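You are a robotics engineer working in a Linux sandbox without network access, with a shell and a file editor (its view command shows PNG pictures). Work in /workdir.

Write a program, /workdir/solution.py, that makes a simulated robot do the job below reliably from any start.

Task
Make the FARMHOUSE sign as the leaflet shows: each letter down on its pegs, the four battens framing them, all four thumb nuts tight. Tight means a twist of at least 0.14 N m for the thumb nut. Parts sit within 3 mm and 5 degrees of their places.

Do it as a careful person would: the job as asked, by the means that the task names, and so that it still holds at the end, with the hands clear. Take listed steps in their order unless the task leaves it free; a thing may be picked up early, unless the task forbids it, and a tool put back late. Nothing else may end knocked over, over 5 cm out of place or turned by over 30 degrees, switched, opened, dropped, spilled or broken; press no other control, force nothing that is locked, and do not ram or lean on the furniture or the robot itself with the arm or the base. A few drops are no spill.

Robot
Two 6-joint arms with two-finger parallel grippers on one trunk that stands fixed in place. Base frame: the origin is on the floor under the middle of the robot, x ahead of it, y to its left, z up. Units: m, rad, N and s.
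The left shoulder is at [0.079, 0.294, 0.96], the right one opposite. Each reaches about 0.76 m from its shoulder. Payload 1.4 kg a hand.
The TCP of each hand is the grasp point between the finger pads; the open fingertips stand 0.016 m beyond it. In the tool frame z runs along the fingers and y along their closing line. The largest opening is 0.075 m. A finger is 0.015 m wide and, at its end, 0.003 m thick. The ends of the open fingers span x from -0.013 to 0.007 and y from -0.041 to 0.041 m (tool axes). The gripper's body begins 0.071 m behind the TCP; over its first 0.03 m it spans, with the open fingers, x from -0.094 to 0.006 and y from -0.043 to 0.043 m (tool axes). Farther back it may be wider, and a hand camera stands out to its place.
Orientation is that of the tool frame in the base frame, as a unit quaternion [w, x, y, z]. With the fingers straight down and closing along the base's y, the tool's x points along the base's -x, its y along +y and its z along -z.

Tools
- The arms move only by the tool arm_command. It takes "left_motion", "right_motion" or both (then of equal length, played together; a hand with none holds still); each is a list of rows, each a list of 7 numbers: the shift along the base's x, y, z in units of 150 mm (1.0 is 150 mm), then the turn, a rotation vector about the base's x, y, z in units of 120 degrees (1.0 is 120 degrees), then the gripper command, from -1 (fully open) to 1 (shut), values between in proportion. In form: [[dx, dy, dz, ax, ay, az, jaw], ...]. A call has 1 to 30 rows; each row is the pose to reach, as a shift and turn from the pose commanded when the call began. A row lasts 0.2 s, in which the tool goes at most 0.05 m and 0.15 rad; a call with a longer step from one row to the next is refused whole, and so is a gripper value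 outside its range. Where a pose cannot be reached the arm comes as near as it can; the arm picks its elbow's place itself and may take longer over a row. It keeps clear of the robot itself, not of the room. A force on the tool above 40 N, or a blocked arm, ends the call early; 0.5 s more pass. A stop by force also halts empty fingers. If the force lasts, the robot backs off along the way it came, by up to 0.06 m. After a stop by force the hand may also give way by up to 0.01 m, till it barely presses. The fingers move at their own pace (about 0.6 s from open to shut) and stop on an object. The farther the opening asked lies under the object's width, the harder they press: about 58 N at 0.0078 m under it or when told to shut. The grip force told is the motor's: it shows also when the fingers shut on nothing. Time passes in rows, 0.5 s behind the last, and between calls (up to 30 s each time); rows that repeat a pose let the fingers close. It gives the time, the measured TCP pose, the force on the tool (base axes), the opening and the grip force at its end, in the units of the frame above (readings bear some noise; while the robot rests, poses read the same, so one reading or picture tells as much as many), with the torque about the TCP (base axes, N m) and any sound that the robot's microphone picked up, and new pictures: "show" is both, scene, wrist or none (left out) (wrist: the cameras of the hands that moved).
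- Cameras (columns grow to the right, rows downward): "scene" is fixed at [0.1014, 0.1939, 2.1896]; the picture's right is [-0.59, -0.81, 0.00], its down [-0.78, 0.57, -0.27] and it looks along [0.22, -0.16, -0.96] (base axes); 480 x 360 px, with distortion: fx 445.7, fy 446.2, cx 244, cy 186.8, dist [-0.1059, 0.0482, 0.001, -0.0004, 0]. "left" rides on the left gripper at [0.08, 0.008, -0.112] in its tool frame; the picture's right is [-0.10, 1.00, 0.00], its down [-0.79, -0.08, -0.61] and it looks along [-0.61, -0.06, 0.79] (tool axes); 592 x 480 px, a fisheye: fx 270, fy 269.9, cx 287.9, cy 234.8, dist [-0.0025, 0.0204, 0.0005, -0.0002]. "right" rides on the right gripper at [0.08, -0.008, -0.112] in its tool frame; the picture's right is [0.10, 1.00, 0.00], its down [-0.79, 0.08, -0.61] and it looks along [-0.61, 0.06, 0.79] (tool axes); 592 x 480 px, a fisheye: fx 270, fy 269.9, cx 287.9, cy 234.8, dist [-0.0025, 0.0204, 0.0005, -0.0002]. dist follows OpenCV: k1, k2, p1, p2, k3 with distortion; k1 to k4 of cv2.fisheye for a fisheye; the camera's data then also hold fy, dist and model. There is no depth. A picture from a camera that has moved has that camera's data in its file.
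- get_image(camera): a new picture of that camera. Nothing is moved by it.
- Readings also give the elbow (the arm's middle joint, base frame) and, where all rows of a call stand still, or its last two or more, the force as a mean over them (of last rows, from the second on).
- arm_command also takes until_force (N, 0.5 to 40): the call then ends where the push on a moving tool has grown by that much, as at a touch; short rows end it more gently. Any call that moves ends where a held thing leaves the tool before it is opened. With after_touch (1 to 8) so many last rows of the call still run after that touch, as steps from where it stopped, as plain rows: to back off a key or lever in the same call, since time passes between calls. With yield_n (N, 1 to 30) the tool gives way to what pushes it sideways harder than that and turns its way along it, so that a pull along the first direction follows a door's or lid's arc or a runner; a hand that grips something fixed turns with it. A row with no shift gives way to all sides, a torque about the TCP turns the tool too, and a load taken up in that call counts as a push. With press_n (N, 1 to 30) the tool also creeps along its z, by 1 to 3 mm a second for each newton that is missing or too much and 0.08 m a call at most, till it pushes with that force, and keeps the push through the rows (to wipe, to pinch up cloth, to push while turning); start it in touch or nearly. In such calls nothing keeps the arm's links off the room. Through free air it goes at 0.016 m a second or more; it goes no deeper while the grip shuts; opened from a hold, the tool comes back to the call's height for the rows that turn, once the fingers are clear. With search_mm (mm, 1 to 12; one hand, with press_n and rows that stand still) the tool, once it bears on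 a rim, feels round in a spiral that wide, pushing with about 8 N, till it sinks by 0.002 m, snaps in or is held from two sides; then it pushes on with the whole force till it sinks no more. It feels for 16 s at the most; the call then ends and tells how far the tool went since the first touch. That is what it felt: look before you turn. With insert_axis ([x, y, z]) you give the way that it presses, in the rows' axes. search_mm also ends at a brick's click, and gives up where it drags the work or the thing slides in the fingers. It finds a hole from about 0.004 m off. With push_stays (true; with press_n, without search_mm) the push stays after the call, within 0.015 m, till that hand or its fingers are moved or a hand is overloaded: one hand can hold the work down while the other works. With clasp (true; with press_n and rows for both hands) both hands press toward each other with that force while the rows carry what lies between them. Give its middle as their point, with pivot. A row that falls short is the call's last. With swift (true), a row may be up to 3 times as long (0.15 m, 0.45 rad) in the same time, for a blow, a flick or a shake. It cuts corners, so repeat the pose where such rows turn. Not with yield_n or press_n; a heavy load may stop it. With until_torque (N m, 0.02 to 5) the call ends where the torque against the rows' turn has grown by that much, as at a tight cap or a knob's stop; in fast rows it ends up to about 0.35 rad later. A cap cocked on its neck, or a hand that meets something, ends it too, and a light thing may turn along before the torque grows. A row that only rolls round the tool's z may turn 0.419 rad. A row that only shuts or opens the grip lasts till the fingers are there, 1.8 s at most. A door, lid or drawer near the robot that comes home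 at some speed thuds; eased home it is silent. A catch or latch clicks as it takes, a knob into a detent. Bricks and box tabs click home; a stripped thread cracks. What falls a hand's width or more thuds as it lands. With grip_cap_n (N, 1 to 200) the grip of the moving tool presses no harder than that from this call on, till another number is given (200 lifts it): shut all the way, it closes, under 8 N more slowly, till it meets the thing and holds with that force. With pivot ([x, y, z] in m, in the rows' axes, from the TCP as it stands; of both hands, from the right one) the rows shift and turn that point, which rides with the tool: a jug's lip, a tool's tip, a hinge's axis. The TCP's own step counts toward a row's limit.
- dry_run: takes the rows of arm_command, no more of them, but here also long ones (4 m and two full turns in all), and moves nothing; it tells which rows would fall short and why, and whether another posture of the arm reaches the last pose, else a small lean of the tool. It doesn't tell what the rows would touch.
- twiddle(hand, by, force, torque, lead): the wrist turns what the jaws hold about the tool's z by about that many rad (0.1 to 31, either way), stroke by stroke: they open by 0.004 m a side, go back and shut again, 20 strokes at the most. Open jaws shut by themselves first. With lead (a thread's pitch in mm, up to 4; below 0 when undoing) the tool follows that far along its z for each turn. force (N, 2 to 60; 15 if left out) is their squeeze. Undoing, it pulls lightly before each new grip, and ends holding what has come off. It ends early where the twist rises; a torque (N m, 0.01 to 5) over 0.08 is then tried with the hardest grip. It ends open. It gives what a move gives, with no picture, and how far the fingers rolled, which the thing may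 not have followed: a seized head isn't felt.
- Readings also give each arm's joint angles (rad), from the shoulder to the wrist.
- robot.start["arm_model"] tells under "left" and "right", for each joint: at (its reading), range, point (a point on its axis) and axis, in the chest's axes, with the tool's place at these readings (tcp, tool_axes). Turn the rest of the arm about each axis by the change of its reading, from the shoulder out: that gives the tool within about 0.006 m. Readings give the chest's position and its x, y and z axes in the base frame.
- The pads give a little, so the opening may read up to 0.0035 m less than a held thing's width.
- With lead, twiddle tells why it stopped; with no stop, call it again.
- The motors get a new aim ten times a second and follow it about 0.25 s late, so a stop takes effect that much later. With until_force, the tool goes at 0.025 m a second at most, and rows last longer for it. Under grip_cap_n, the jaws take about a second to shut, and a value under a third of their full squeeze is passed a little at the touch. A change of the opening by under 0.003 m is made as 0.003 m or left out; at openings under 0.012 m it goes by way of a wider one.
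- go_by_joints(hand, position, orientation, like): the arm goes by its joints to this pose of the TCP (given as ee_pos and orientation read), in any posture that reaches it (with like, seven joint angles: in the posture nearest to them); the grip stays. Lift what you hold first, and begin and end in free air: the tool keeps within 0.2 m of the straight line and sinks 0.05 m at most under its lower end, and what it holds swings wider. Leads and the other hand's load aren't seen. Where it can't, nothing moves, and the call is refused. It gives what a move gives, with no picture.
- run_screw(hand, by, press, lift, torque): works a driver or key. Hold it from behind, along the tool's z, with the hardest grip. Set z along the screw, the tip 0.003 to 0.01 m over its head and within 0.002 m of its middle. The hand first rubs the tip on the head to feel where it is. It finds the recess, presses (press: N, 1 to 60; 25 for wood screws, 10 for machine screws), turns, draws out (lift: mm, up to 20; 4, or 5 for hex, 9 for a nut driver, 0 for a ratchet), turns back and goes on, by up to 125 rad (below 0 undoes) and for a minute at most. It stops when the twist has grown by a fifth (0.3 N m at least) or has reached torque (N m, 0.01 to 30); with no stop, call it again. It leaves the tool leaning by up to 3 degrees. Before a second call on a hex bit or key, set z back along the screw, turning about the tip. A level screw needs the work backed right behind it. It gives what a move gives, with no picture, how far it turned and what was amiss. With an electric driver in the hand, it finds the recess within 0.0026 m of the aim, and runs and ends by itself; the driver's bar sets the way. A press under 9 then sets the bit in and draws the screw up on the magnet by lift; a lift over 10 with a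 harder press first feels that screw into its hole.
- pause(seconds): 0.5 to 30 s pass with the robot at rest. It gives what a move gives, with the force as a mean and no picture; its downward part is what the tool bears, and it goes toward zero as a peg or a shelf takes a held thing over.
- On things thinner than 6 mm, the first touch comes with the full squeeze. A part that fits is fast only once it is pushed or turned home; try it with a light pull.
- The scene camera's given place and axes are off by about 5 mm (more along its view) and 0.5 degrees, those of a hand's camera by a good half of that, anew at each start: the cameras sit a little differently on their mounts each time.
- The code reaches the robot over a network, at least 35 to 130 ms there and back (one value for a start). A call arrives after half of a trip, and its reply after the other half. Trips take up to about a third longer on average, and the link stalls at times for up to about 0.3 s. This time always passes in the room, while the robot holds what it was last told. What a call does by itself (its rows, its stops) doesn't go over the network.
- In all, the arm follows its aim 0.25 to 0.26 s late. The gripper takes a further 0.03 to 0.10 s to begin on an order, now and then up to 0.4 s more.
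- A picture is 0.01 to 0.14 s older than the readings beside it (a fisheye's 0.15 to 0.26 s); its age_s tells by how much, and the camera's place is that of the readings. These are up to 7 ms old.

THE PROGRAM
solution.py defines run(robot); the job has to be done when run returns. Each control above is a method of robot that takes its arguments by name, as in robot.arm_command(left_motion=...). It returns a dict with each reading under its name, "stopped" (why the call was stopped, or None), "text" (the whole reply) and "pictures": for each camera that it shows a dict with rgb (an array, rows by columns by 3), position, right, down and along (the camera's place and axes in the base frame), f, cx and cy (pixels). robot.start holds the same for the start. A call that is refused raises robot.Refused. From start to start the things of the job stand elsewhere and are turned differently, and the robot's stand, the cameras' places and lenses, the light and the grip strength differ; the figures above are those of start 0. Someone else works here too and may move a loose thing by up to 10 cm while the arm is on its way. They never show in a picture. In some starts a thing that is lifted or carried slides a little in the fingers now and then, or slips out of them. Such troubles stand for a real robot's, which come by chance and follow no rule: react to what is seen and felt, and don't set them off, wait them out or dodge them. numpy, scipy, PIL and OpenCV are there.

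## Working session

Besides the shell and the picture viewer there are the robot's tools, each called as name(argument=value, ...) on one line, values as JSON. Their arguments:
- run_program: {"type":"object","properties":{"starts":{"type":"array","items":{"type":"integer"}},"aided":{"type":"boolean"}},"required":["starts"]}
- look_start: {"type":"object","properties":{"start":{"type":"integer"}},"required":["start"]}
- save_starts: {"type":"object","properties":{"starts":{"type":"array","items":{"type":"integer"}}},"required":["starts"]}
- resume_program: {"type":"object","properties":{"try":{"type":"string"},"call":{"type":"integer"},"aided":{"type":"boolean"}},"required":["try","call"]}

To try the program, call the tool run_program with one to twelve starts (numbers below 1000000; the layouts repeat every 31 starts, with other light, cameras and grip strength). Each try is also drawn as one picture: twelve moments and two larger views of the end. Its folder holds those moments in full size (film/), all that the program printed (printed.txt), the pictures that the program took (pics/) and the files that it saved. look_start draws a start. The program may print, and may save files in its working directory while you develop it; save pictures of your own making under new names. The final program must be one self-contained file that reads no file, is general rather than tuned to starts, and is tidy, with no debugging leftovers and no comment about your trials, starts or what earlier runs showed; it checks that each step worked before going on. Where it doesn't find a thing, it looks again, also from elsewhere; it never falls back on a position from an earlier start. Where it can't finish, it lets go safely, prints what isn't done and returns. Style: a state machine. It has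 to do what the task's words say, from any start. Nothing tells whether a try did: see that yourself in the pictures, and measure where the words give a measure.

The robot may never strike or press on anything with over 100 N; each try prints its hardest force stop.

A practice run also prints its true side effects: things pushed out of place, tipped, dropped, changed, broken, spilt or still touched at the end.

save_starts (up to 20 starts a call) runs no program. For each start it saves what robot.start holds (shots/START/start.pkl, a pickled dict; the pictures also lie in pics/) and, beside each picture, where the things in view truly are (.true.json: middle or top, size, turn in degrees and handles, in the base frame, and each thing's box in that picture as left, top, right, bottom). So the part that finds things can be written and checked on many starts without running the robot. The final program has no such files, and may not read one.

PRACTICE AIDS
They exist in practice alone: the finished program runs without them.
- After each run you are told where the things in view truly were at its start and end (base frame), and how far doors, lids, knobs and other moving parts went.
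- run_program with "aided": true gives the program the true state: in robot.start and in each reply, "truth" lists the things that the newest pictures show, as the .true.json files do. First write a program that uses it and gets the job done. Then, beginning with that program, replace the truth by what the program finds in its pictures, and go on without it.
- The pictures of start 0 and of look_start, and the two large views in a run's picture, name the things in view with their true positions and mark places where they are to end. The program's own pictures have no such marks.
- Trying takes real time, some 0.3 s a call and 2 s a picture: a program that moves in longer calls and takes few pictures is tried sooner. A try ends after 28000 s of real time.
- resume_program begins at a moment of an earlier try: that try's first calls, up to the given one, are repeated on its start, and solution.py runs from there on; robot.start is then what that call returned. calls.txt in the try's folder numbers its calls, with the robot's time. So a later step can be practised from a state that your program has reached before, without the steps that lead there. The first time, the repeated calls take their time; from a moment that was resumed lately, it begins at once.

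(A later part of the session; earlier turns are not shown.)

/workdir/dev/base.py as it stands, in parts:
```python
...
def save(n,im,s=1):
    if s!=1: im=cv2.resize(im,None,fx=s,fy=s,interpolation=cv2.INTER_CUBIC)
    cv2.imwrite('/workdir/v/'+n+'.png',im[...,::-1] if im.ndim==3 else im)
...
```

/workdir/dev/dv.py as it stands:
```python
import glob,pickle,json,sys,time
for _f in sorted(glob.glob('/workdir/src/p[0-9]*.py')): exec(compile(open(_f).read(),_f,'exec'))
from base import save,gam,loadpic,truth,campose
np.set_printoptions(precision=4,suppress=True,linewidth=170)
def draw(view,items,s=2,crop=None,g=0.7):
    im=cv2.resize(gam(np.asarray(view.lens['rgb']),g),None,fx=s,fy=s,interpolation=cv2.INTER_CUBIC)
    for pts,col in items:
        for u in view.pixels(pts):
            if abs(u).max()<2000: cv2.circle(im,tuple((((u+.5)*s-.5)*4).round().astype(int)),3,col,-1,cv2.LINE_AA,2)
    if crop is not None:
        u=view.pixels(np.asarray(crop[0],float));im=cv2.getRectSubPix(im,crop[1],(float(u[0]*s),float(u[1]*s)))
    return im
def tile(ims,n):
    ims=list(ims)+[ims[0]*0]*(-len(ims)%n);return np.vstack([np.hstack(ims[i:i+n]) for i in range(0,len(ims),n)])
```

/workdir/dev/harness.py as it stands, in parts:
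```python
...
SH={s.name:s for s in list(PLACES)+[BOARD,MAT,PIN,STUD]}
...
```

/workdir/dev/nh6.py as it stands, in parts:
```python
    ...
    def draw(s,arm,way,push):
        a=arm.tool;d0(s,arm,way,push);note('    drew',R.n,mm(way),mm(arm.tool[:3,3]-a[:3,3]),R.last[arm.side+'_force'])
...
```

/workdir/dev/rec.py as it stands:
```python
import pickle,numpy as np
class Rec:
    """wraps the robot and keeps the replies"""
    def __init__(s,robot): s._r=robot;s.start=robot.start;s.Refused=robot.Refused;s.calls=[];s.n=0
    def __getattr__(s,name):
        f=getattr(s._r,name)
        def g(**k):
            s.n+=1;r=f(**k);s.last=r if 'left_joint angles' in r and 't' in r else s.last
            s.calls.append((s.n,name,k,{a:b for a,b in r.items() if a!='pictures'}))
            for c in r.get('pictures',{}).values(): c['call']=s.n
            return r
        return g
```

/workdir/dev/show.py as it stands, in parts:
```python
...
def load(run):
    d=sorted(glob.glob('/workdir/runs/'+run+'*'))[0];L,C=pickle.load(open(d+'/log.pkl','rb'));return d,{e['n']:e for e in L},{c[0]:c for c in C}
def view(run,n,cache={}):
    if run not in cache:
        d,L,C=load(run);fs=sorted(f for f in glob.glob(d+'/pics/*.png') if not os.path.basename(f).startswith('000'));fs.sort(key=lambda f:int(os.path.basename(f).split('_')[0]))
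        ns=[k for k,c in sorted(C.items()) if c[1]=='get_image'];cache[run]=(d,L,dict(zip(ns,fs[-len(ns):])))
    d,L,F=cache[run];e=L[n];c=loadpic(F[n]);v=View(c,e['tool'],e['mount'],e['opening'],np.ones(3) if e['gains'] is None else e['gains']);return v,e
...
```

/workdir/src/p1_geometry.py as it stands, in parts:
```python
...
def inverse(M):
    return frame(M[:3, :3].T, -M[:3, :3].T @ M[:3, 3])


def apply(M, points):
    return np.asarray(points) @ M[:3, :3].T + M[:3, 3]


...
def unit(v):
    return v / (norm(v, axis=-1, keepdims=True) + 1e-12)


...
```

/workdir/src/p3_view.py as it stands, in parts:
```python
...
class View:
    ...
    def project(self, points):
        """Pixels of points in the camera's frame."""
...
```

```bash
cd /workdir; cat src/p3*.py; cat dev/harness.py; nproc
```

```text
# ---------------------------------------------------------------- pictures

def sample(image, pixels):
    grid = pixels.astype(np.float32).reshape(len(pixels), -1, 2)
    values = cv2.remap(image, grid[..., 0], grid[..., 1], cv2.INTER_CUBIC)
    return values.reshape(pixels.shape[:-1] + image.shape[2:])


class Fit:
    """A pose found in a picture, with the share of its edges that agree and their number."""

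    def __init__(self, pose, share=0.0, count=0, information=None, closeness=0.0):
        self.pose, self.share, self.count, self.information = pose, share, count, information
        self.closeness = closeness

    @property
    def merit(self):
        """Edges that agree, less twice those that do not."""
        return self.count * (3 - 2 / max(self.share, 0.01))


class View:
    """A picture of a hand camera, with the pose of the tool that carries the camera."""

    def __init__(self, picture, tool, mount, opening, gains):
        self.lens = picture
        self.tool, self.mount, self.opening = tool, mount, opening
        self.rgb = cv2.GaussianBlur(np.asarray(picture["rgb"], np.float32), (0, 0), 0.6) * np.float32(gains)
        self.level = cv2.GaussianBlur(self.rgb.mean(2), (0, 0), 1.5) + 15

    @property
    def camera(self):
        return self.tool @ self.mount

    @property
    def eye(self):
        return self.camera[:3, 3]

    def project(self, points):
        """Pixels of points in the camera's frame."""
        k = self.lens["dist"]
        off = np.hypot(points[..., 0], points[..., 1]) + 1e-12
        angle = np.arctan2(off, points[..., 2])
        a2 = angle * angle
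        scale = angle * (1 + a2 * (k[0] + a2 * (k[1] + a2 * (k[2] + a2 * k[3])))) / off
        return np.stack([points[..., 0] * scale * self.lens["f"] + self.lens["cx"],
                         points[..., 1] * scale * self.lens["fy"] + self.lens["cy"]], -1)

    def pixels(self, points):
        return self.project(apply(inverse(self.camera), points))

    def inside(self, pixels, margin=4):
        rows, columns = self.rgb.shape[:2]
        u, v = pixels[..., 0], pixels[..., 1]
        return ((u > margin) & (u < columns - margin) & (v > margin) & (v < rows - margin)
                & (np.hypot(u - self.lens["cx"], v - self.lens["cy"]) < 1.11 * self.lens["f"] - margin))

    def past_fingers(self, points, margin=0.01):
        """Which points, in the tool's frame, the hand does not hide."""
        eye = self.mount[:3, 3]

        def bearing(p):
            d = p - eye
            return np.arctan2(-d[..., 0], d[..., 2]), d[..., 1] / (np.hypot(d[..., 0], d[..., 2]) + 1e-9)

        ahead, across = bearing(points)
        free = ahead < 50 * DEG
        for sign in (1, -1):
            lines = [bearing((line * MM + [0, self.opening / 2, 0]) * [1, sign, 1])
                     for line in (FINGER_BACK, FINGER_PAD, FINGER_BACK * [1, 0, 1])]
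            spans = np.array([np.interp(ahead, *line) for line in lines])
            beyond = np.maximum(sign * points[..., 1], sign * eye[1]) > self.opening / 2 - 2 * MM
            free &= ~(beyond & (ahead > lines[0][0][0] - margin) & (across > spans.min(0) - margin)
                      & (across < spans.max(0) + margin))
        return free

    def shows(self, points, solids=()):
        """Which points lie in the picture, hidden neither by the hand nor by (shape, pose) solids."""
        seen = self.inside(self.pixels(points)) & self.past_fingers(apply(inverse(self.tool), points))
        for shape, pose in solids:
            which = np.flatnonzero(seen)
            start, eye = apply(inverse(pose), points[which]), apply(inverse(pose), self.eye)
            way = unit(eye - start)
            reach = shape.radius + shape.height
            near = norm(np.cross(start, way), axis=1) < reach
            which, start, way = which[near], start[near], way[near]
            rise = np.where(np.abs(way[:, 2]) < 0.2, 0.2, way[:, 2])
            heights = np.linspace(-0.5, 0.5, 9) * shape.height
            along = np.maximum((heights - start[:, 2:]) / rise[:, None], 0)
            seen[which] = shape.gap(start[:, None] + along[..., None] * way[:, None]).min(1) > 1.5 * MM
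        return seen

    def visible_edges(self, edges, pose, solids=()):
        """The edges of a thing at a pose that are in sight; edges is a function of the eye's place."""
        own = edges(apply(inverse(pose), self.eye))
        return own[self.shows(apply(pose, own[:, :3]), solids)]

    def search(self, edges, X, reach):
        """Looks across each edge, at X in the camera's frame, for the step in its channel."""
        points = apply(X, edges[:, :3])
        at = self.project(points)
        along = unit(self.project(points + 1e-4 * edges[:, 3:6] @ X[:3, :3].T) - at)
        across = np.c_[-along[:, 1], along[:, 0]]
        steps = np.arange(-reach - 1.5, reach + 1.6, 0.5)
        lines = at[:, None] + steps[None, :, None] * across[:, None]
        colours = sum(sample(self.rgb, lines + offset * along[:, None]) for offset in (-1, 0, 1)) / 3
        change, steps = colours[:, 4:] - colours[:, :-4], steps[2:-2]
        channels = edges[:, 6].astype(int)
        slope = np.einsum("nsc,nc->ns", change, CHANNELS[channels])
        slope[channels == ANY] = norm(change[channels == ANY] @ ANY_CHANGE.T, axis=2)
        peak = (slope[:, 1:-1] >= slope[:, :-2]) & (slope[:, 1:-1] >= slope[:, 2:])
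        merit = np.where(peak, slope[:, 1:-1], 0) * np.exp(-0.5 * (steps[1:-1] / reach) ** 2)
        best, row = merit.argmax(1) + 1, np.arange(len(edges))
        a, b, c = slope[row, best - 1], slope[row, best], slope[row, best + 1]
        offset = steps[best] + np.clip(0.25 * (a - c) / np.minimum(a - 2 * b + c, -1e-6), -0.5, 0.5)
        found = at + offset[:, None] * across
        contrast = b / np.maximum(sample(self.level, found[:, None])[:, 0], 15)
        weight = np.clip(contrast / 0.12, 0, 1) * (contrast > 0.04) * peak[row, best - 1] * self.inside(found)
        return found, across, weight

    def align(self, edges, X, prior, reaches, start=None):
        """Moves edges from X in the camera's frame onto the picture; prior weighs the move."""
        pose = X if start is None else start
        if len(edges) < 8:
            return Fit(pose, information=np.zeros((6, 6)))
        points = edges[:, :3]
        families = edges[:, 6:7] == np.unique(edges[:, 6])
        swell = np.zeros(families.shape[1])
        stiffness = np.diag(np.r_[np.zeros(6), np.full(len(swell), 4.0)])
        stiffness[:6, :6] = prior
        for reach in reaches:
            found, across, weight = self.search(edges, pose, reach)
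            for step in range(3):
                seen = apply(pose, points)
                at = self.project(seen)
                slopes = np.stack([((self.project(seen + 1e-5 * axis) - at) * across).sum(1) / 1e-5
                                   for axis in pose[:3, :3].T], 1)
                J = np.c_[slopes, np.cross(points, slopes), families]
                error = ((found - at) * across).sum(1) - families @ swell
                spread = max(0.4, 0.35 * reach * 0.65 ** step)
                w = weight / (1 + (error / spread) ** 2) ** 1.5 / max(0.7, spread) ** 2
                H = J.T @ (J * w[:, None])
                d = np.linalg.solve(H + stiffness, J.T @ (w * error) - stiffness @ np.r_[six(inverse(X) @ pose), swell])
                pose, swell = pose @ small(d), swell + d[6:]
        agree = (np.abs(error) < 0.9) & (weight > 0)
        information = H[:6, :6] - H[:6, 6:] @ np.linalg.solve((H + stiffness)[6:, 6:], H[6:, :6])
        return Fit(pose, agree.mean(), int(agree.sum()), information, np.mean(weight / (1 + (error / 0.5) ** 2)))

    def fit(self, edges, pose, spread, reaches, solids=(), start=None):
        """Fits edges near a pose; spread is its doubt, in its own axes."""
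        to_camera = inverse(self.camera)
        prior = np.diag(1 / np.square(spread))
        fit = Fit(pose if start is None else start)
        for part in (reaches[:-2], reaches[-2:]):
            if len(part):
                shown = self.visible_edges(edges, fit.pose, solids)
                fit = self.align(shown, to_camera @ pose, prior, part, to_camera @ fit.pose)
                fit.pose = self.camera @ fit.pose
        return fit

    def from_above(self, xs, ys, z):
        """The picture laid onto a level grid, and where that grid is in sight."""
        x, y = np.meshgrid(xs, ys)
        points = np.stack([x, y, np.full_like(x, z)], -1)
        pixels = self.pixels(points)
        seen = self.inside(pixels) & self.past_fingers(apply(inverse(self.tool), points), 0.02)
        return sample(self.rgb, pixels), seen


"""dev wrapper: logs, checkpoints, resume"""
import sys,os,io,traceback,copyreg
import dv
from dv import *
from rec import Rec
class Pk(pickle.Pickler):
    def persistent_id(s,o):
        if isinstance(o,Rec): return 'robot'
        if isinstance(o,Shape): return 'shape:'+o.name
        if isinstance(o,np.ndarray) and o.shape==(4,4):
            for sh,ps in PLACES.items():
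                for i,p in enumerate(ps):
                    if p is o: return 'place:%s:%d'%(sh.name,i)
SH={s.name:s for s in list(PLACES)+[BOARD,MAT,PIN,STUD]}
def dumps(o): f=io.BytesIO();Pk(f).dump(o);return f.getvalue()
def loads(b,robot=None):
    class Un(pickle.Unpickler):
        def persistent_load(s,i):
            if i=='robot': return robot
            a=i.split(':');return SH[a[1]] if a[0]=='shape' else PLACES[SH[a[1]]][int(a[2])]
    return Un(io.BytesIO(b)).load()
LOG=[];ST=['',None]
def note(*a):
    open('trace.txt','a').write(' '.join(str(x) for x in a)+'\n')
def mm(v,d=1): return '('+','.join('%.*f'%(d,x*1000) for x in np.ravel(v))+')'
def install(R):
    see0=Cell.see;meas0=Cell.measure;fb0=dv.fit_board;last={}
    def fb(*a,**k): last['f']=fb0(*a,**k);return last['f']
    dv.fit_board=fb
    def see(s,arm,*a,**k):
        before=arm.tool;v=see0(s,arm,*a,**k);f=last['f'];v.n=R.n
        LOG.append(dict(n=R.n,state=ST[0],side=arm.side,tool=v.tool,model=before,mount=arm.mount,gains=arm.gains,opening=arm.opening,q=arm.q,cmd=arm.command,board=s.calibration.board,tied=v.tied,fits=[],solids=[(a.name,b) for a,b in s.table.solids()]))
        note('  see',R.n,arm.side[0],'%.2f/%d'%(f.share,f.count),mm(f.pose[:3,3]-before[:3,3]),'o%.1f'%(arm.opening*1e3));return v
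    def meas(s,view,part,pose,*a,**k):
        f=meas0(s,view,part,pose,*a,**k);LOG[-1]['fits'].append((part.shape.name,pose,f and f.pose));j=ST[1]
        if j.plan and part is j.plan.part:
            if f is None: note('    fit',part.shape.name,'none')
            else:
                ref=j.plan.goal if ST[0] in('align','check','insert','lay_down','engage') else pose
                h=at_height(part.shape.holes,-part.shape.height/2);h=h[norm(apply(ref,h)-view.tool[:3,3],axis=1)<.25]
                note('    fit',part.shape.name,'%.2f/%d'%(f.share,f.count),*[mm(x) for x in apply(f.pose,h)-apply(ref,h)],'tilt%.1f'%(tilt_of(f.pose)/DEG))
        return f
    fo0=Body.follow
    def fo(s,paths,*a,**k):
        try: fo0(s,paths,*a,**k)
        finally:
            if ST[0] in('insert','lay_down','engage','start_thread','drag','seat','tighten','interlock','grip'): note('    move',R.n,*[mm(arm.tool[:3,3]-arm.tool_at(p[-1])[:3,3])+' F'+str(R.last[arm.side+'_force']) for arm,p in paths.items()])
    Body.follow=fo
    se0=Body.send
    def se(s,commands,*a,**k):
        try: se0(s,commands,*a,**k)
        finally:
            if ST[0]=='rub':
                j=ST[1];over=j.at_tips();ax=j.plan.goal[:3,:3]
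                note('    rub',R.n,*['%s%s%s F%s'%(arm.side[0],'*' if arm in j.pinned else '',mm((arm.tool-over[arm])[:3,3]@ax),R.last[arm.side+'_force']) for arm in over])
    Body.send=se
    Cell.see=see;Cell.measure=meas
    import nh4;nh4.logways()
def find_checkpoint(robot,at):
    C=pickle.load(open('/workdir/runs/%s/ck.pkl'%at[0],'rb'));return at[1],C[at[1]][2],C[at[1]][3]
def main(robot,stop=None,first=None,hook=None,at=None):
    R=Rec(robot);R.last=robot.start;install(R);CK={}
    if robot.start['t']>0:
        n,name,b=find_checkpoint(robot,at);job=loads(b,R);R.last=r0=R.pause(seconds=.5);R.n=n+1;state=getattr(job,first or name);print('resumed',n,name)
    else: job=Job(R);state=job.wake
    ST[1]=job;t0=time.time();dv.print=lambda *a:note('PRINT',*a)
    def wrapstate(name):
        f=getattr(Job,name)
        def g(s):
            ST[0]=name;r=R.last;CK[R.n]=(r['t'],list(r['left_joint angles'])+list(r['right_joint angles']),name,dumps(s))
            pl=s.plan;extra=''
            if name=='approach': extra='%s %s cost%.1f at%s yaw%.0f tilt%.0f '%(pl.part.shape.name,'stop' if pl.place is None else '',pl.cost,mm(pl.part.pose[:3,3],0),yaw_of(pl.part.pose)/DEG,tilt_of(pl.part.pose)/DEG)+' '.join('%s w%.0f o%.0f p%.0f l%.0f'%(a.side,h.width*1e3,h.opening*1e3,np.arcsin((pl.part.pose@h.coming)[2,0])/-DEG,np.arcsin((pl.part.pose@h.coming)[2,1])/DEG) for a,h in pl.holds.items())+(' to%s tilt%.0f'%(mm(pl.goal[:3,3],0),tilt_of(pl.goal)/DEG) if pl.place is None else '')
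            note(name,R.n,'t%.0f'%r['t'],'rt%.0f'%(time.time()-t0),extra)
            if name=='choose': flush()
            if stop and stop(s,name): return None
            try: return f(s)
            except Exception as e: note('!!',type(e).__name__,e,R.n);raise
        g.__name__=name;setattr(Job,name,g)
    def flush():
        pickle.dump(CK,open('ck.pkl','wb'));pickle.dump((LOG,R.calls),open('log.pkl','wb'))
    for name in dv.STATES if hasattr(dv,'STATES') else [k for k,f in vars(Job).items() if callable(f) and f.__code__.co_argcount==1 and not k.startswith('_') and k not in('at_tips','all_pinned') and 'return self.' in (__import__('inspect').getsource(f)) or k=='finish']: wrapstate(name)
    try:
        if hook: hook(job,R)
        else: job.run(getattr(job,state.__name__))
    finally:
        r=R.last;CK[R.n]=(r['t'],list(r['left_joint angles'])+list(r['right_joint angles']),'choose',dumps(job));flush()
        note('end',R.n,'board',job.cell.calibration.state[:4])
2
```

```bash
cd /workdir/dev; python3 show.py "size=None" s=1 cols=3 034_start146 221 224 234 241 251 179; cp ../v/o.png ../v/o1.png; python3 show.py "size=None" s=1 cols=3 034_start140 141 145 154 174 176 179
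```

```text
(no output)
```

View /workdir/v/o1.png

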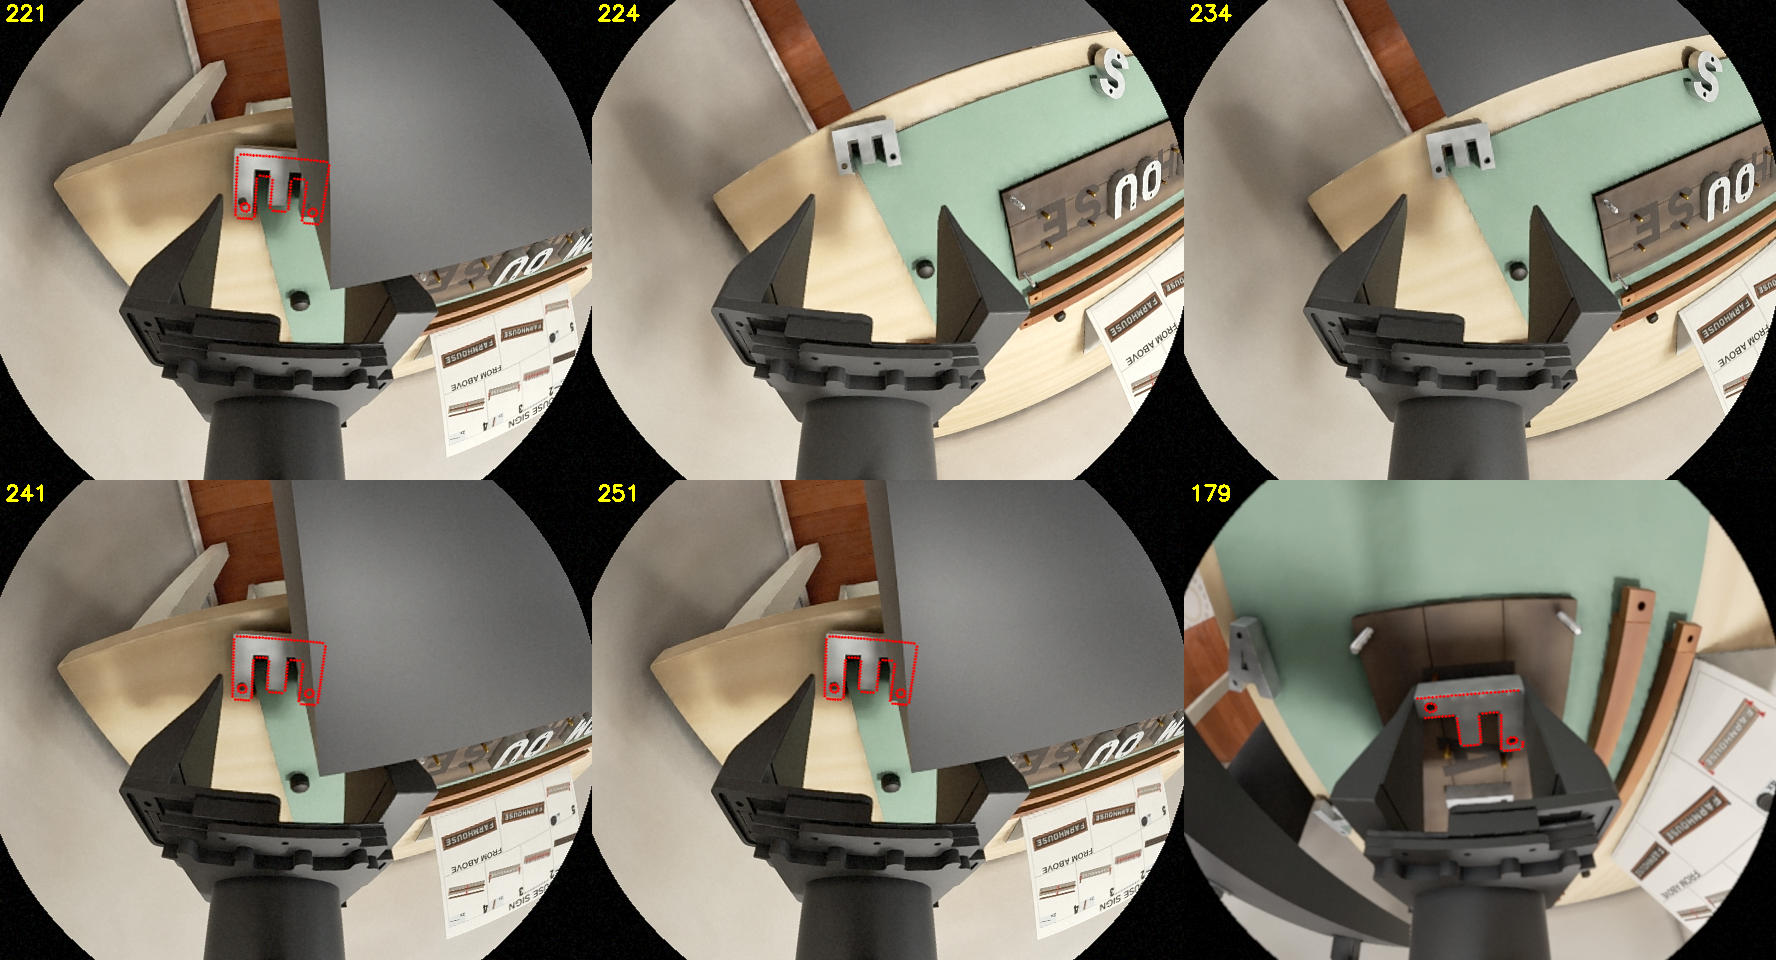

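View /workdir/v/o.png

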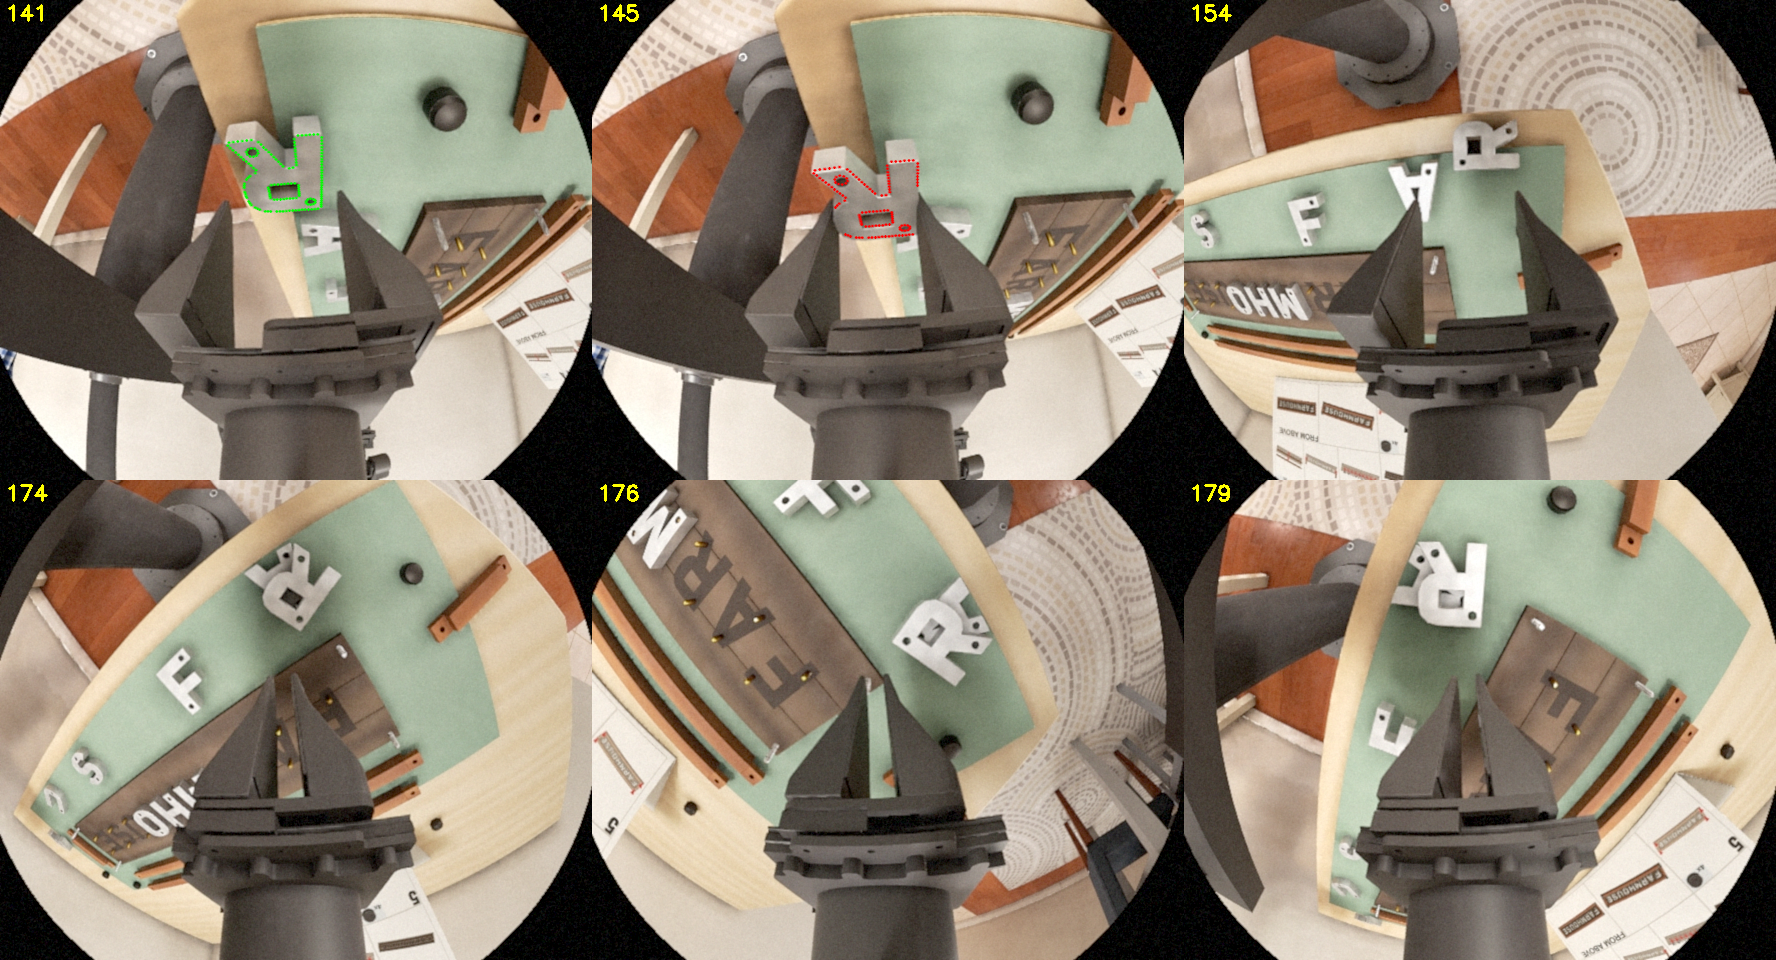

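```bash
cd /workdir/dev; grep -n "def resting" -B22 -A32 ../src/p2*.py; cat > oc1.py <<'E'
from show import *
def ray(v,px):
    best=None
    d=np.array([0,0,1.])
    for _ in range(60):
        p=v.project(d);e=(np.array(px)-p)/v.lens['f'];d=unit(d+np.r_[e*0.6,0])
    return d
for n,px in ((221,(331,289)),(221,(323,5)),(221,(285,5)),(241,(319,295)),(224,(856-592,112)),(224,(1000-592,52)),(224,(1120-592,30)),(224,(790-592,5))):
    v,e=view('034_start146',n);C=e['board']@v.camera;d=C[:3,:3]@ray(v,px)
    print(n,px,'eye',np.round(C[:3,3],3),'dir',np.round(d,3),'q',np.round(e['q']/DEG), [np.round(C[:3,3]+d*(z-C[2,3])/d[2],3)[:2] for z in (0.9,0.85,0.8)])
E
python3 oc1.py; cat > oc2.py <<'E'
from show import *
import dv
for run,n in (('034_start140',145),('034_start146',179),('034_start132',288),('034_start134',217),('034_start134',706)):
    try: v,e=view(run,n)
    except KeyError: print(run,n,'no');continue
    name,p0,p=e['fits'][-1];sh=SH[name]
    f=v.fit(sh.close_edges,p0,IN_HAND,(6,4,2,2))
    print(run,n,name,'%.2f/%d'%(f.share,f.count),'cl %.2f'%f.closeness,np.round(six(inverse(p0)@f.pose)*[1e3,1e3,1e3,57,57,57],1))
E
python3 oc2.py
```

```text
279-        return np.vstack(rows)
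280-
281-
282-NUT = Nut()
283-
284-
285-def floor_at(point):
286-    """The height of the board, the mat or the table under a point."""
287-    for solid, place, height in ((BOARD, np.eye(4), 0.0), (MAT, MAT_PLACE, MAT_Z)):
288-        if (np.abs(point[:2] - place[:2, 3]) < solid.outline.max(0) + 3 * MM).all():
289-            return height
290-    return TABLE_Z
291-
292-
293-def lying(shape, R, point, way=UP):
294-    """The pose, turned by R, in which a part touches its floor, on a line through a point."""
295-    def at(floor):
296-        return point + way * (floor - (shape.rim @ R[2]).min() - point[2]) / way[2]
297-
298-    return frame(R, at(floor_at(at(MAT_Z))))
299-
300-
301:def resting(shape, pose, eye=None):
302-    """The pose in which a part lies squarely on its floor, if it nearly does; it keeps its line of sight."""
303-    centre, tilt = pose[:3, 3], tilt_of(pose)
304-    stable = NUT.TILTS[np.abs(NUT.TILTS - tilt).argmin()] if shape is NUT else 0.0
305-    R = turn(unit(np.cross(UP, pose[:3, 2])) * (stable - tilt)) @ pose[:3, :3]
306-    rest = lying(shape, R, centre, UP if eye is None else eye - centre)
307-    return pose if abs(rest[2, 3] - centre[2]) > 13 * MM or (shape is not NUT and tilt > 4 * DEG) else rest
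308-
309-
310-def post_edges(feet, radius, low, high, channel, eye):
311-    """The two sides of upright round posts, as they show from the eye."""
312-    rows = []
313-    for foot in feet:
314-        toward = unit((eye - foot) * [1, 1, 0])
315-        across = np.cross(UP, toward)
316-        for z in np.arange(low, high, 2 * MM):
317-            for sign in (1, -1):
318-                rows.append(np.r_[foot + sign * radius * across + z * UP, sign * UP, channel])
319-    return np.array(rows)
320-
321-
322-# One finger in the tool's frame, with the jaws shut: the outer edge on the camera's side, and the
323-# far edge of its pad.
324-FINGER_BACK = np.array([(6.5, 2.0, 15.6), (6.5, 2.9, 12), (6.5, 4.9, 0), (6.5, 7, -12), (6.5, 12.9, -26),
325-                        (6.5, 18.2, -38), (6.5, 24, -56)])
326-FINGER_PAD = np.array([(4.5, 0, 16), (-4.5, 0, 16), (-8.5, 0, 13), (-21.5, 0.4, -0.5), (-35.5, 1.3, -16),
327-                       (-52, 2.2, -34)])
328-
329-
330-def finger_edges(opening):
331-    rows = []
332-    for sign in (1, -1):
333-        for line, way in ((FINGER_BACK[:-1], -sign), (FINGER_PAD[:-1], sign)):
221 (331, 289) eye [ 0.091 -0.434  0.898] dir [ 0.833  0.097 -0.545] q [-46.   8.  54. -65.   6.  37.] [array([ 0.088, -0.435]), array([ 0.164, -0.426]), array([ 0.241, -0.417])]
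221 (323, 5) eye [ 0.091 -0.434  0.898] dir [-0.057  0.203 -0.978] q [-46.   8.  54. -65.   6.  37.] [array([ 0.091, -0.435]), array([ 0.088, -0.424]), array([ 0.085, -0.414])]
221 (285, 5) eye [ 0.091 -0.434  0.898] dir [-0.069  0.081 -0.994] q [-46.   8.  54. -65.   6.  37.] [array([ 0.091, -0.435]), array([ 0.088, -0.431]), array([ 0.084, -0.426])]
241 (319, 295) eye [ 0.087 -0.433  0.899] dir [ 0.848  0.049 -0.528] q [-46.   6.  55. -65.   5.  36.] [array([ 0.085, -0.433]), array([ 0.165, -0.428]), array([ 0.245, -0.423])]
224 (264, 112) eye [ 0.153 -0.42   1.   ] dir [ 0.008 -0.059 -0.998] q [-39.  12.  31. -33.  -3.  12.] [array([ 0.154, -0.425]), array([ 0.154, -0.428]), array([ 0.155, -0.431])]
224 (408, 52) eye [ 0.153 -0.42   1.   ] dir [-0.008  0.474 -0.88 ] q [-39.  12.  31. -33.  -3.  12.] [array([ 0.152, -0.366]), array([ 0.152, -0.339]), array([ 0.151, -0.312])]
224 (528, 30) eye [ 0.153 -0.42   1.   ] dir [ 0.008  0.781 -0.625] q [-39.  12.  31. -33.  -3.  12.] [array([ 0.155, -0.294]), array([ 0.155, -0.232]), array([ 0.156, -0.169])]
224 (198, 5) eye [ 0.153 -0.42   1.   ] dir [-0.43  -0.081 -0.899] q [-39.  12.  31. -33.  -3.  12.] [array([ 0.105, -0.429]), array([ 0.081, -0.433]), array([ 0.057, -0.438])]
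034_start140 145 R 0.75/95 cl 0.60 [ 0.1  1.4  0.5  0.5 -2.3 -0.4]
034_start146 179 F 0.76/82 cl 0.57 [ 0.5  0.2 -0.8  1.8  0.4  0.8]
034_start132 288 U 0.78/83 cl 0.64 [-0.2 -0.7  0.7 -1.4  1.3 -0.2]
034_start134 217 U 0.73/78 cl 0.62 [-0.3 -0.4  0.2 -1.2  1.2  0.2]
034_start134 706 long batten 0.78/62 cl 0.67 [ 1.2  3.4 -1.9 -2.2  0.3  0.8]
```

```bash
cd /workdir; awk -v a=150 -v b=300 '/^[a-z_]+ [0-9]+ t/{n=$2} n>=a&&n<=b' runs/034_start132/trace.txt | grep -v "^  see" | cut -c1-160 | head -150
```

```text
insert 154 t223 rt562 
    move 155 (0.7,0.4,-8.7) F[2.2, -1.3, 3.7]
seat 155 t225 rt570 
    move 156 (-0.3,0.5,-0.1) F[5.0, -6.2, 0.9]
release 156 t227 rt579 
check 159 t232 rt591 
    fit R 1.00/157 (-0.2,0.0,-0.5) (-0.2,0.0,-0.8) tilt0.5
choose 160 t232 rt593 
vet 160 t232 rt593 
approach 165 t236 rt601 U  cost1.1 at(353,-164,-2) yaw-155 tilt0 right w46 o62 p0 l-0
    fit U 0.99/143 (1.9,-3.9,-0.1) (1.9,-3.9,1.2) tilt1.6
    fit U 1.00/144 (-0.4,0.9,-0.3) (-0.5,0.9,-0.3) tilt1.6
grip 172 t249 rt625 
    move 174 (-1.0,-0.2,-0.5) F[-1.0, 0.2, -4.9]
carry 174 t252 rt635 
    fit U 0.89/93 (-0.4,0.4,1.2) (-0.0,0.7,1.0) tilt1.3
align 177 t260 rt659 
    fit U 0.94/98 (-2.6,2.4,20.3) (-2.1,2.6,21.3) tilt1.5
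    fit U 0.90/94 (-0.1,4.5,17.8) (-0.3,4.4,19.5) tilt2.3
    fit U 0.88/91 (-0.5,4.5,17.6) (-0.4,4.5,19.2) tilt2.3
    fit U 0.86/89 (-0.4,2.1,18.1) (-0.4,2.1,19.5) tilt1.7
insert 184 t265 rt678 
    move 185 (0.9,-0.7,-3.4) F[-1.1, -0.8, 6.4]
retry 187 t275 rt721 
align 188 t277 rt728 
    fit U 0.88/92 (0.6,-2.2,24.8) (0.7,-2.2,24.3) tilt0.9
    fit U 0.89/93 (-2.6,5.3,19.4) (-2.6,5.3,19.9) tilt0.6
    fit U 0.89/93 (-1.3,4.5,19.1) (-1.6,4.4,19.5) tilt0.5
    fit U 0.88/91 (0.1,3.5,19.3) (0.2,3.6,19.2) tilt0.4
insert 195 t282 rt750 
    move 196 (-0.4,-0.8,-2.7) F[-1.3, 0.6, 6.2]
retry 198 t292 rt791 
align 199 t294 rt797 
    fit U 0.88/92 (-0.3,-1.8,26.7) (-0.6,-1.9,27.1) tilt2.2
    fit U 0.93/97 (1.9,2.4,18.1) (2.0,2.4,17.4) tilt2.0
    fit U 0.92/96 (-0.2,2.2,17.0) (-0.0,2.2,16.7) tilt1.8
    fit U 0.91/95 (-0.5,1.4,17.1) (-0.8,1.3,16.7) tilt1.5
    fit U 0.91/95 (-0.4,-0.1,17.1) (-0.3,-0.0,16.4) tilt2.0
insert 208 t301 rt824 
    move 209 (-0.6,-0.7,-1.9) F[-5.7, -0.6, 7.0]
retry 211 t310 rt866 
align 212 t312 rt872 
    fit U 0.89/93 (-1.3,-2.1,27.8) (-1.7,-2.2,28.0) tilt2.3
    fit U 0.93/97 (3.2,3.6,17.6) (3.8,3.8,16.6) tilt2.2
    fit U 0.92/96 (0.9,1.6,16.4) (1.2,1.7,15.3) tilt2.0
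    fit U 0.92/96 (0.3,3.6,15.9) (0.3,3.6,16.0) tilt0.4
    fit U 0.87/90 (-0.6,4.0,19.9) (-0.8,3.9,20.6) tilt0.9
insert 221 t320 rt903 
    move 222 (0.4,-1.1,-2.9) F[-0.8, 0.6, 6.1]
retry 224 t330 rt946 
align 225 t332 rt952 
    fit U 0.89/93 (1.2,-3.4,24.8) (1.4,-3.4,23.7) tilt1.4
    fit U 0.91/95 (-1.9,-0.1,16.2) (-2.0,-0.1,16.0) tilt0.3
insert 228 t334 rt963 
    move 229 (-0.1,-0.1,-2.4) F[-6.9, -1.2, 6.6]
retry 231 t344 rt1006 
align 232 t345 rt1011 
    fit U 0.89/93 (-1.5,-0.7,25.5) (-1.8,-0.8,26.1) tilt1.7
    fit U 0.91/95 (2.7,0.3,17.9) (3.0,0.5,17.1) tilt1.3
    fit U 0.90/94 (1.4,0.7,17.4) (1.7,0.8,16.8) tilt1.2
insert 237 t349 rt1029 
    move 238 (-0.8,-0.6,-2.2) F[-0.7, 0.1, 7.7]
retry 240 t359 rt1071 
align 241 t361 rt1076 
    fit U 0.89/93 (-1.5,-0.4,25.5) (-1.5,-0.4,26.0) tilt1.3
    fit U 0.92/96 (0.8,3.4,17.8) (1.0,3.4,17.1) tilt1.3
    fit U 0.89/93 (0.0,2.4,16.8) (0.0,2.4,15.9) tilt1.3
insert 246 t364 rt1089 
    move 247 (-1.3,-0.3,-2.2) F[-4.2, -0.4, 6.3]
retry 249 t374 rt1131 
align 250 t376 rt1136 
    fit U 0.88/91 (-1.4,-0.1,26.3) (-1.5,-0.1,26.3) tilt0.1
    fit U 0.90/94 (-1.5,0.6,18.4) (-1.2,0.8,18.7) tilt0.5
insert 253 t378 rt1145 
    move 254 (0.5,-1.2,-2.7) F[-3.7, 0.1, 7.0]
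retry 256 t388 rt1188 
!! Trouble the U does not go onto its pins 257
PRINT retry: the U does not go onto its pins
recover 257 t390 rt1196 
put_back 257 t390 rt1196 
let_go 261 t401 rt1221 
choose 264 t405 rt1232 
seek 264 t405 rt1232 
choose 267 t412 rt1246 
vet 267 t412 rt1246 
approach 271 t412 rt1248 U  cost2.3 at(353,-165,-2) yaw-155 tilt0 right w46 o62 p-12 l-0
    fit U 1.00/144 (0.8,-1.8,-0.0) (0.6,-1.9,0.9) tilt1.4
    fit U 0.98/141 (-0.1,0.2,-0.2) (-0.0,0.3,-0.1) tilt1.4
grip 278 t424 rt1266 
    move 280 (-0.2,-0.2,-0.8) F[-1.0, -0.2, -5.7]
carry 280 t427 rt1277 
    fit U 0.94/100 (-0.2,0.3,0.5) (-0.1,0.4,0.5) tilt1.4
align 283 t435 rt1297 
    fit U 0.86/91 (-2.9,0.0,19.8) (-3.3,-0.1,20.4) tilt1.0
    fit U 0.83/89 (-1.4,-0.9,21.1) (-1.9,-1.6,14.8) tilt8.9
    fit U none
!! Lost the U does not show where it should be 288
PRINT align: the U does not show where it should be
recover 288 t441 rt1318 
put_back 288 t441 rt1318 
let_go 292 t454 rt1348 
choose 295 t458 rt1360 
seek 295 t458 rt1360 
choose 298 t465 rt1372 
vet 298 t465 rt1372 
```

```bash
cd /workdir; for r in 026 027 028 029 030 031 032 033 034; do n=$(ls -d runs/${r}_* | wc -l); echo -n "$r n=$n: "; for d in runs/${r}_*; do grep -E "^[a-z_]+ [0-9]+ t[0-9]+ rt" $d/trace.txt 2>/dev/null| tail -1 | awk '{printf "%s/%s ", $3,$4}'; done; echo; done
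```

```text
026 n=4: t216/rt353 t288/rt438 t345/rt552 t339/rt554 
027 n=8: t1726/rt5218 t1980/rt5363 t1614/rt4984 t2711/rt6764 t1777/rt4480 t3900/rt9201 t3161/rt7303 t4300/rt10658 
028 n=12: t856/rt2117 t269/rt633 t880/rt1730 t524/rt1029 t1071/rt2583 t928/rt2262 t795/rt1833 t553/rt1044 t960/rt2054 t677/rt1121 t712/rt1415 t1036/rt2112 
029 n=12: t524/rt1077 t747/rt1348 t448/rt898 t401/rt852 t456/rt959 t436/rt955 t391/rt831 t785/rt1934 t514/rt1087 t585/rt1016 t917/rt1915 t587/rt1225 
030 n=12: t1455/rt3561 t1768/rt4528 t951/rt2620 t734/rt1665 t1055/rt2929 t1956/rt4433 t1383/rt3704 t1798/rt4753 t2168/rt5163 t2232/rt5849 t1700/rt4714 t1449/rt3592 
031 n=12: t298/rt988 t439/rt1833 t312/rt476 t440/rt1809 t481/rt1572 t568/rt1595 t392/rt1326 t420/rt1090 t441/rt1754 t375/rt1337 t679/rt1647 t378/rt1555 
032 n=12: t284/rt1070 t280/rt976 t461/rt1605 t659/rt1643 t372/rt1314 t314/rt1331 t656/rt1672 t257/rt944 t312/rt1073 t356/rt1386 t335/rt1318 t493/rt1539 
033 n=12: t1555/rt4803 t2647/rt5622 t1488/rt4803 t1346/rt4074 t1653/rt5022 t1557/rt4907 t1712/rt4980 t1416/rt4386 t1412/rt4319 t1438/rt4177 t435/rt1150 t1444/rt4356 
034 n=12: t1388/rt5606 t1467/rt5326 t1582/rt5890 t1516/rt5816 t1410/rt4891 t1369/rt5061 t688/rt1399 t1395/rt5494 t454/rt1149 t1474/rt5516 t1454/rt5499 t1520/rt5493 
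```

```bash
cd /workdir/dev; cat > oc3.py <<'E'
from show import *
import glob
ims=[]
top=np.array([(x,y,0.856) for y in (-.427,.427) for x in np.arange(-0.1,0.156,0.005)]+[(0.155,y,0.856) for y in np.arange(-.427,.428,0.01)])
for s in (125,131,132,134,135,139,140,145,146,148,152,154):
    run='034_start%d'%s;d,L,C=load(run)
    def sc(e):
        cam=e['board']@e['tool']@e['mount'];return cam[0,3]+0.1*cam[0,2]+0.3*abs(abs(cam[1,3])-.4)+(not e['tied'])*.05
    n=min(L,key=lambda k:sc(L[k]));v,e=view(run,n)
    P=apply(inverse(e['board']),top);P=P[apply(inverse(v.camera),P)[:,2]>0]
    im=draw(v,[(P,(255,0,0))],1,None,.7);cv2.putText(im,'%d:%d'%(s,n),(5,20),0,.7,(255,255,0),2);ims.append(cv2.resize(im,(444,360)))
save('o',tile(ims,4))
E
python3 oc3.py
```

```text
(no output)
```

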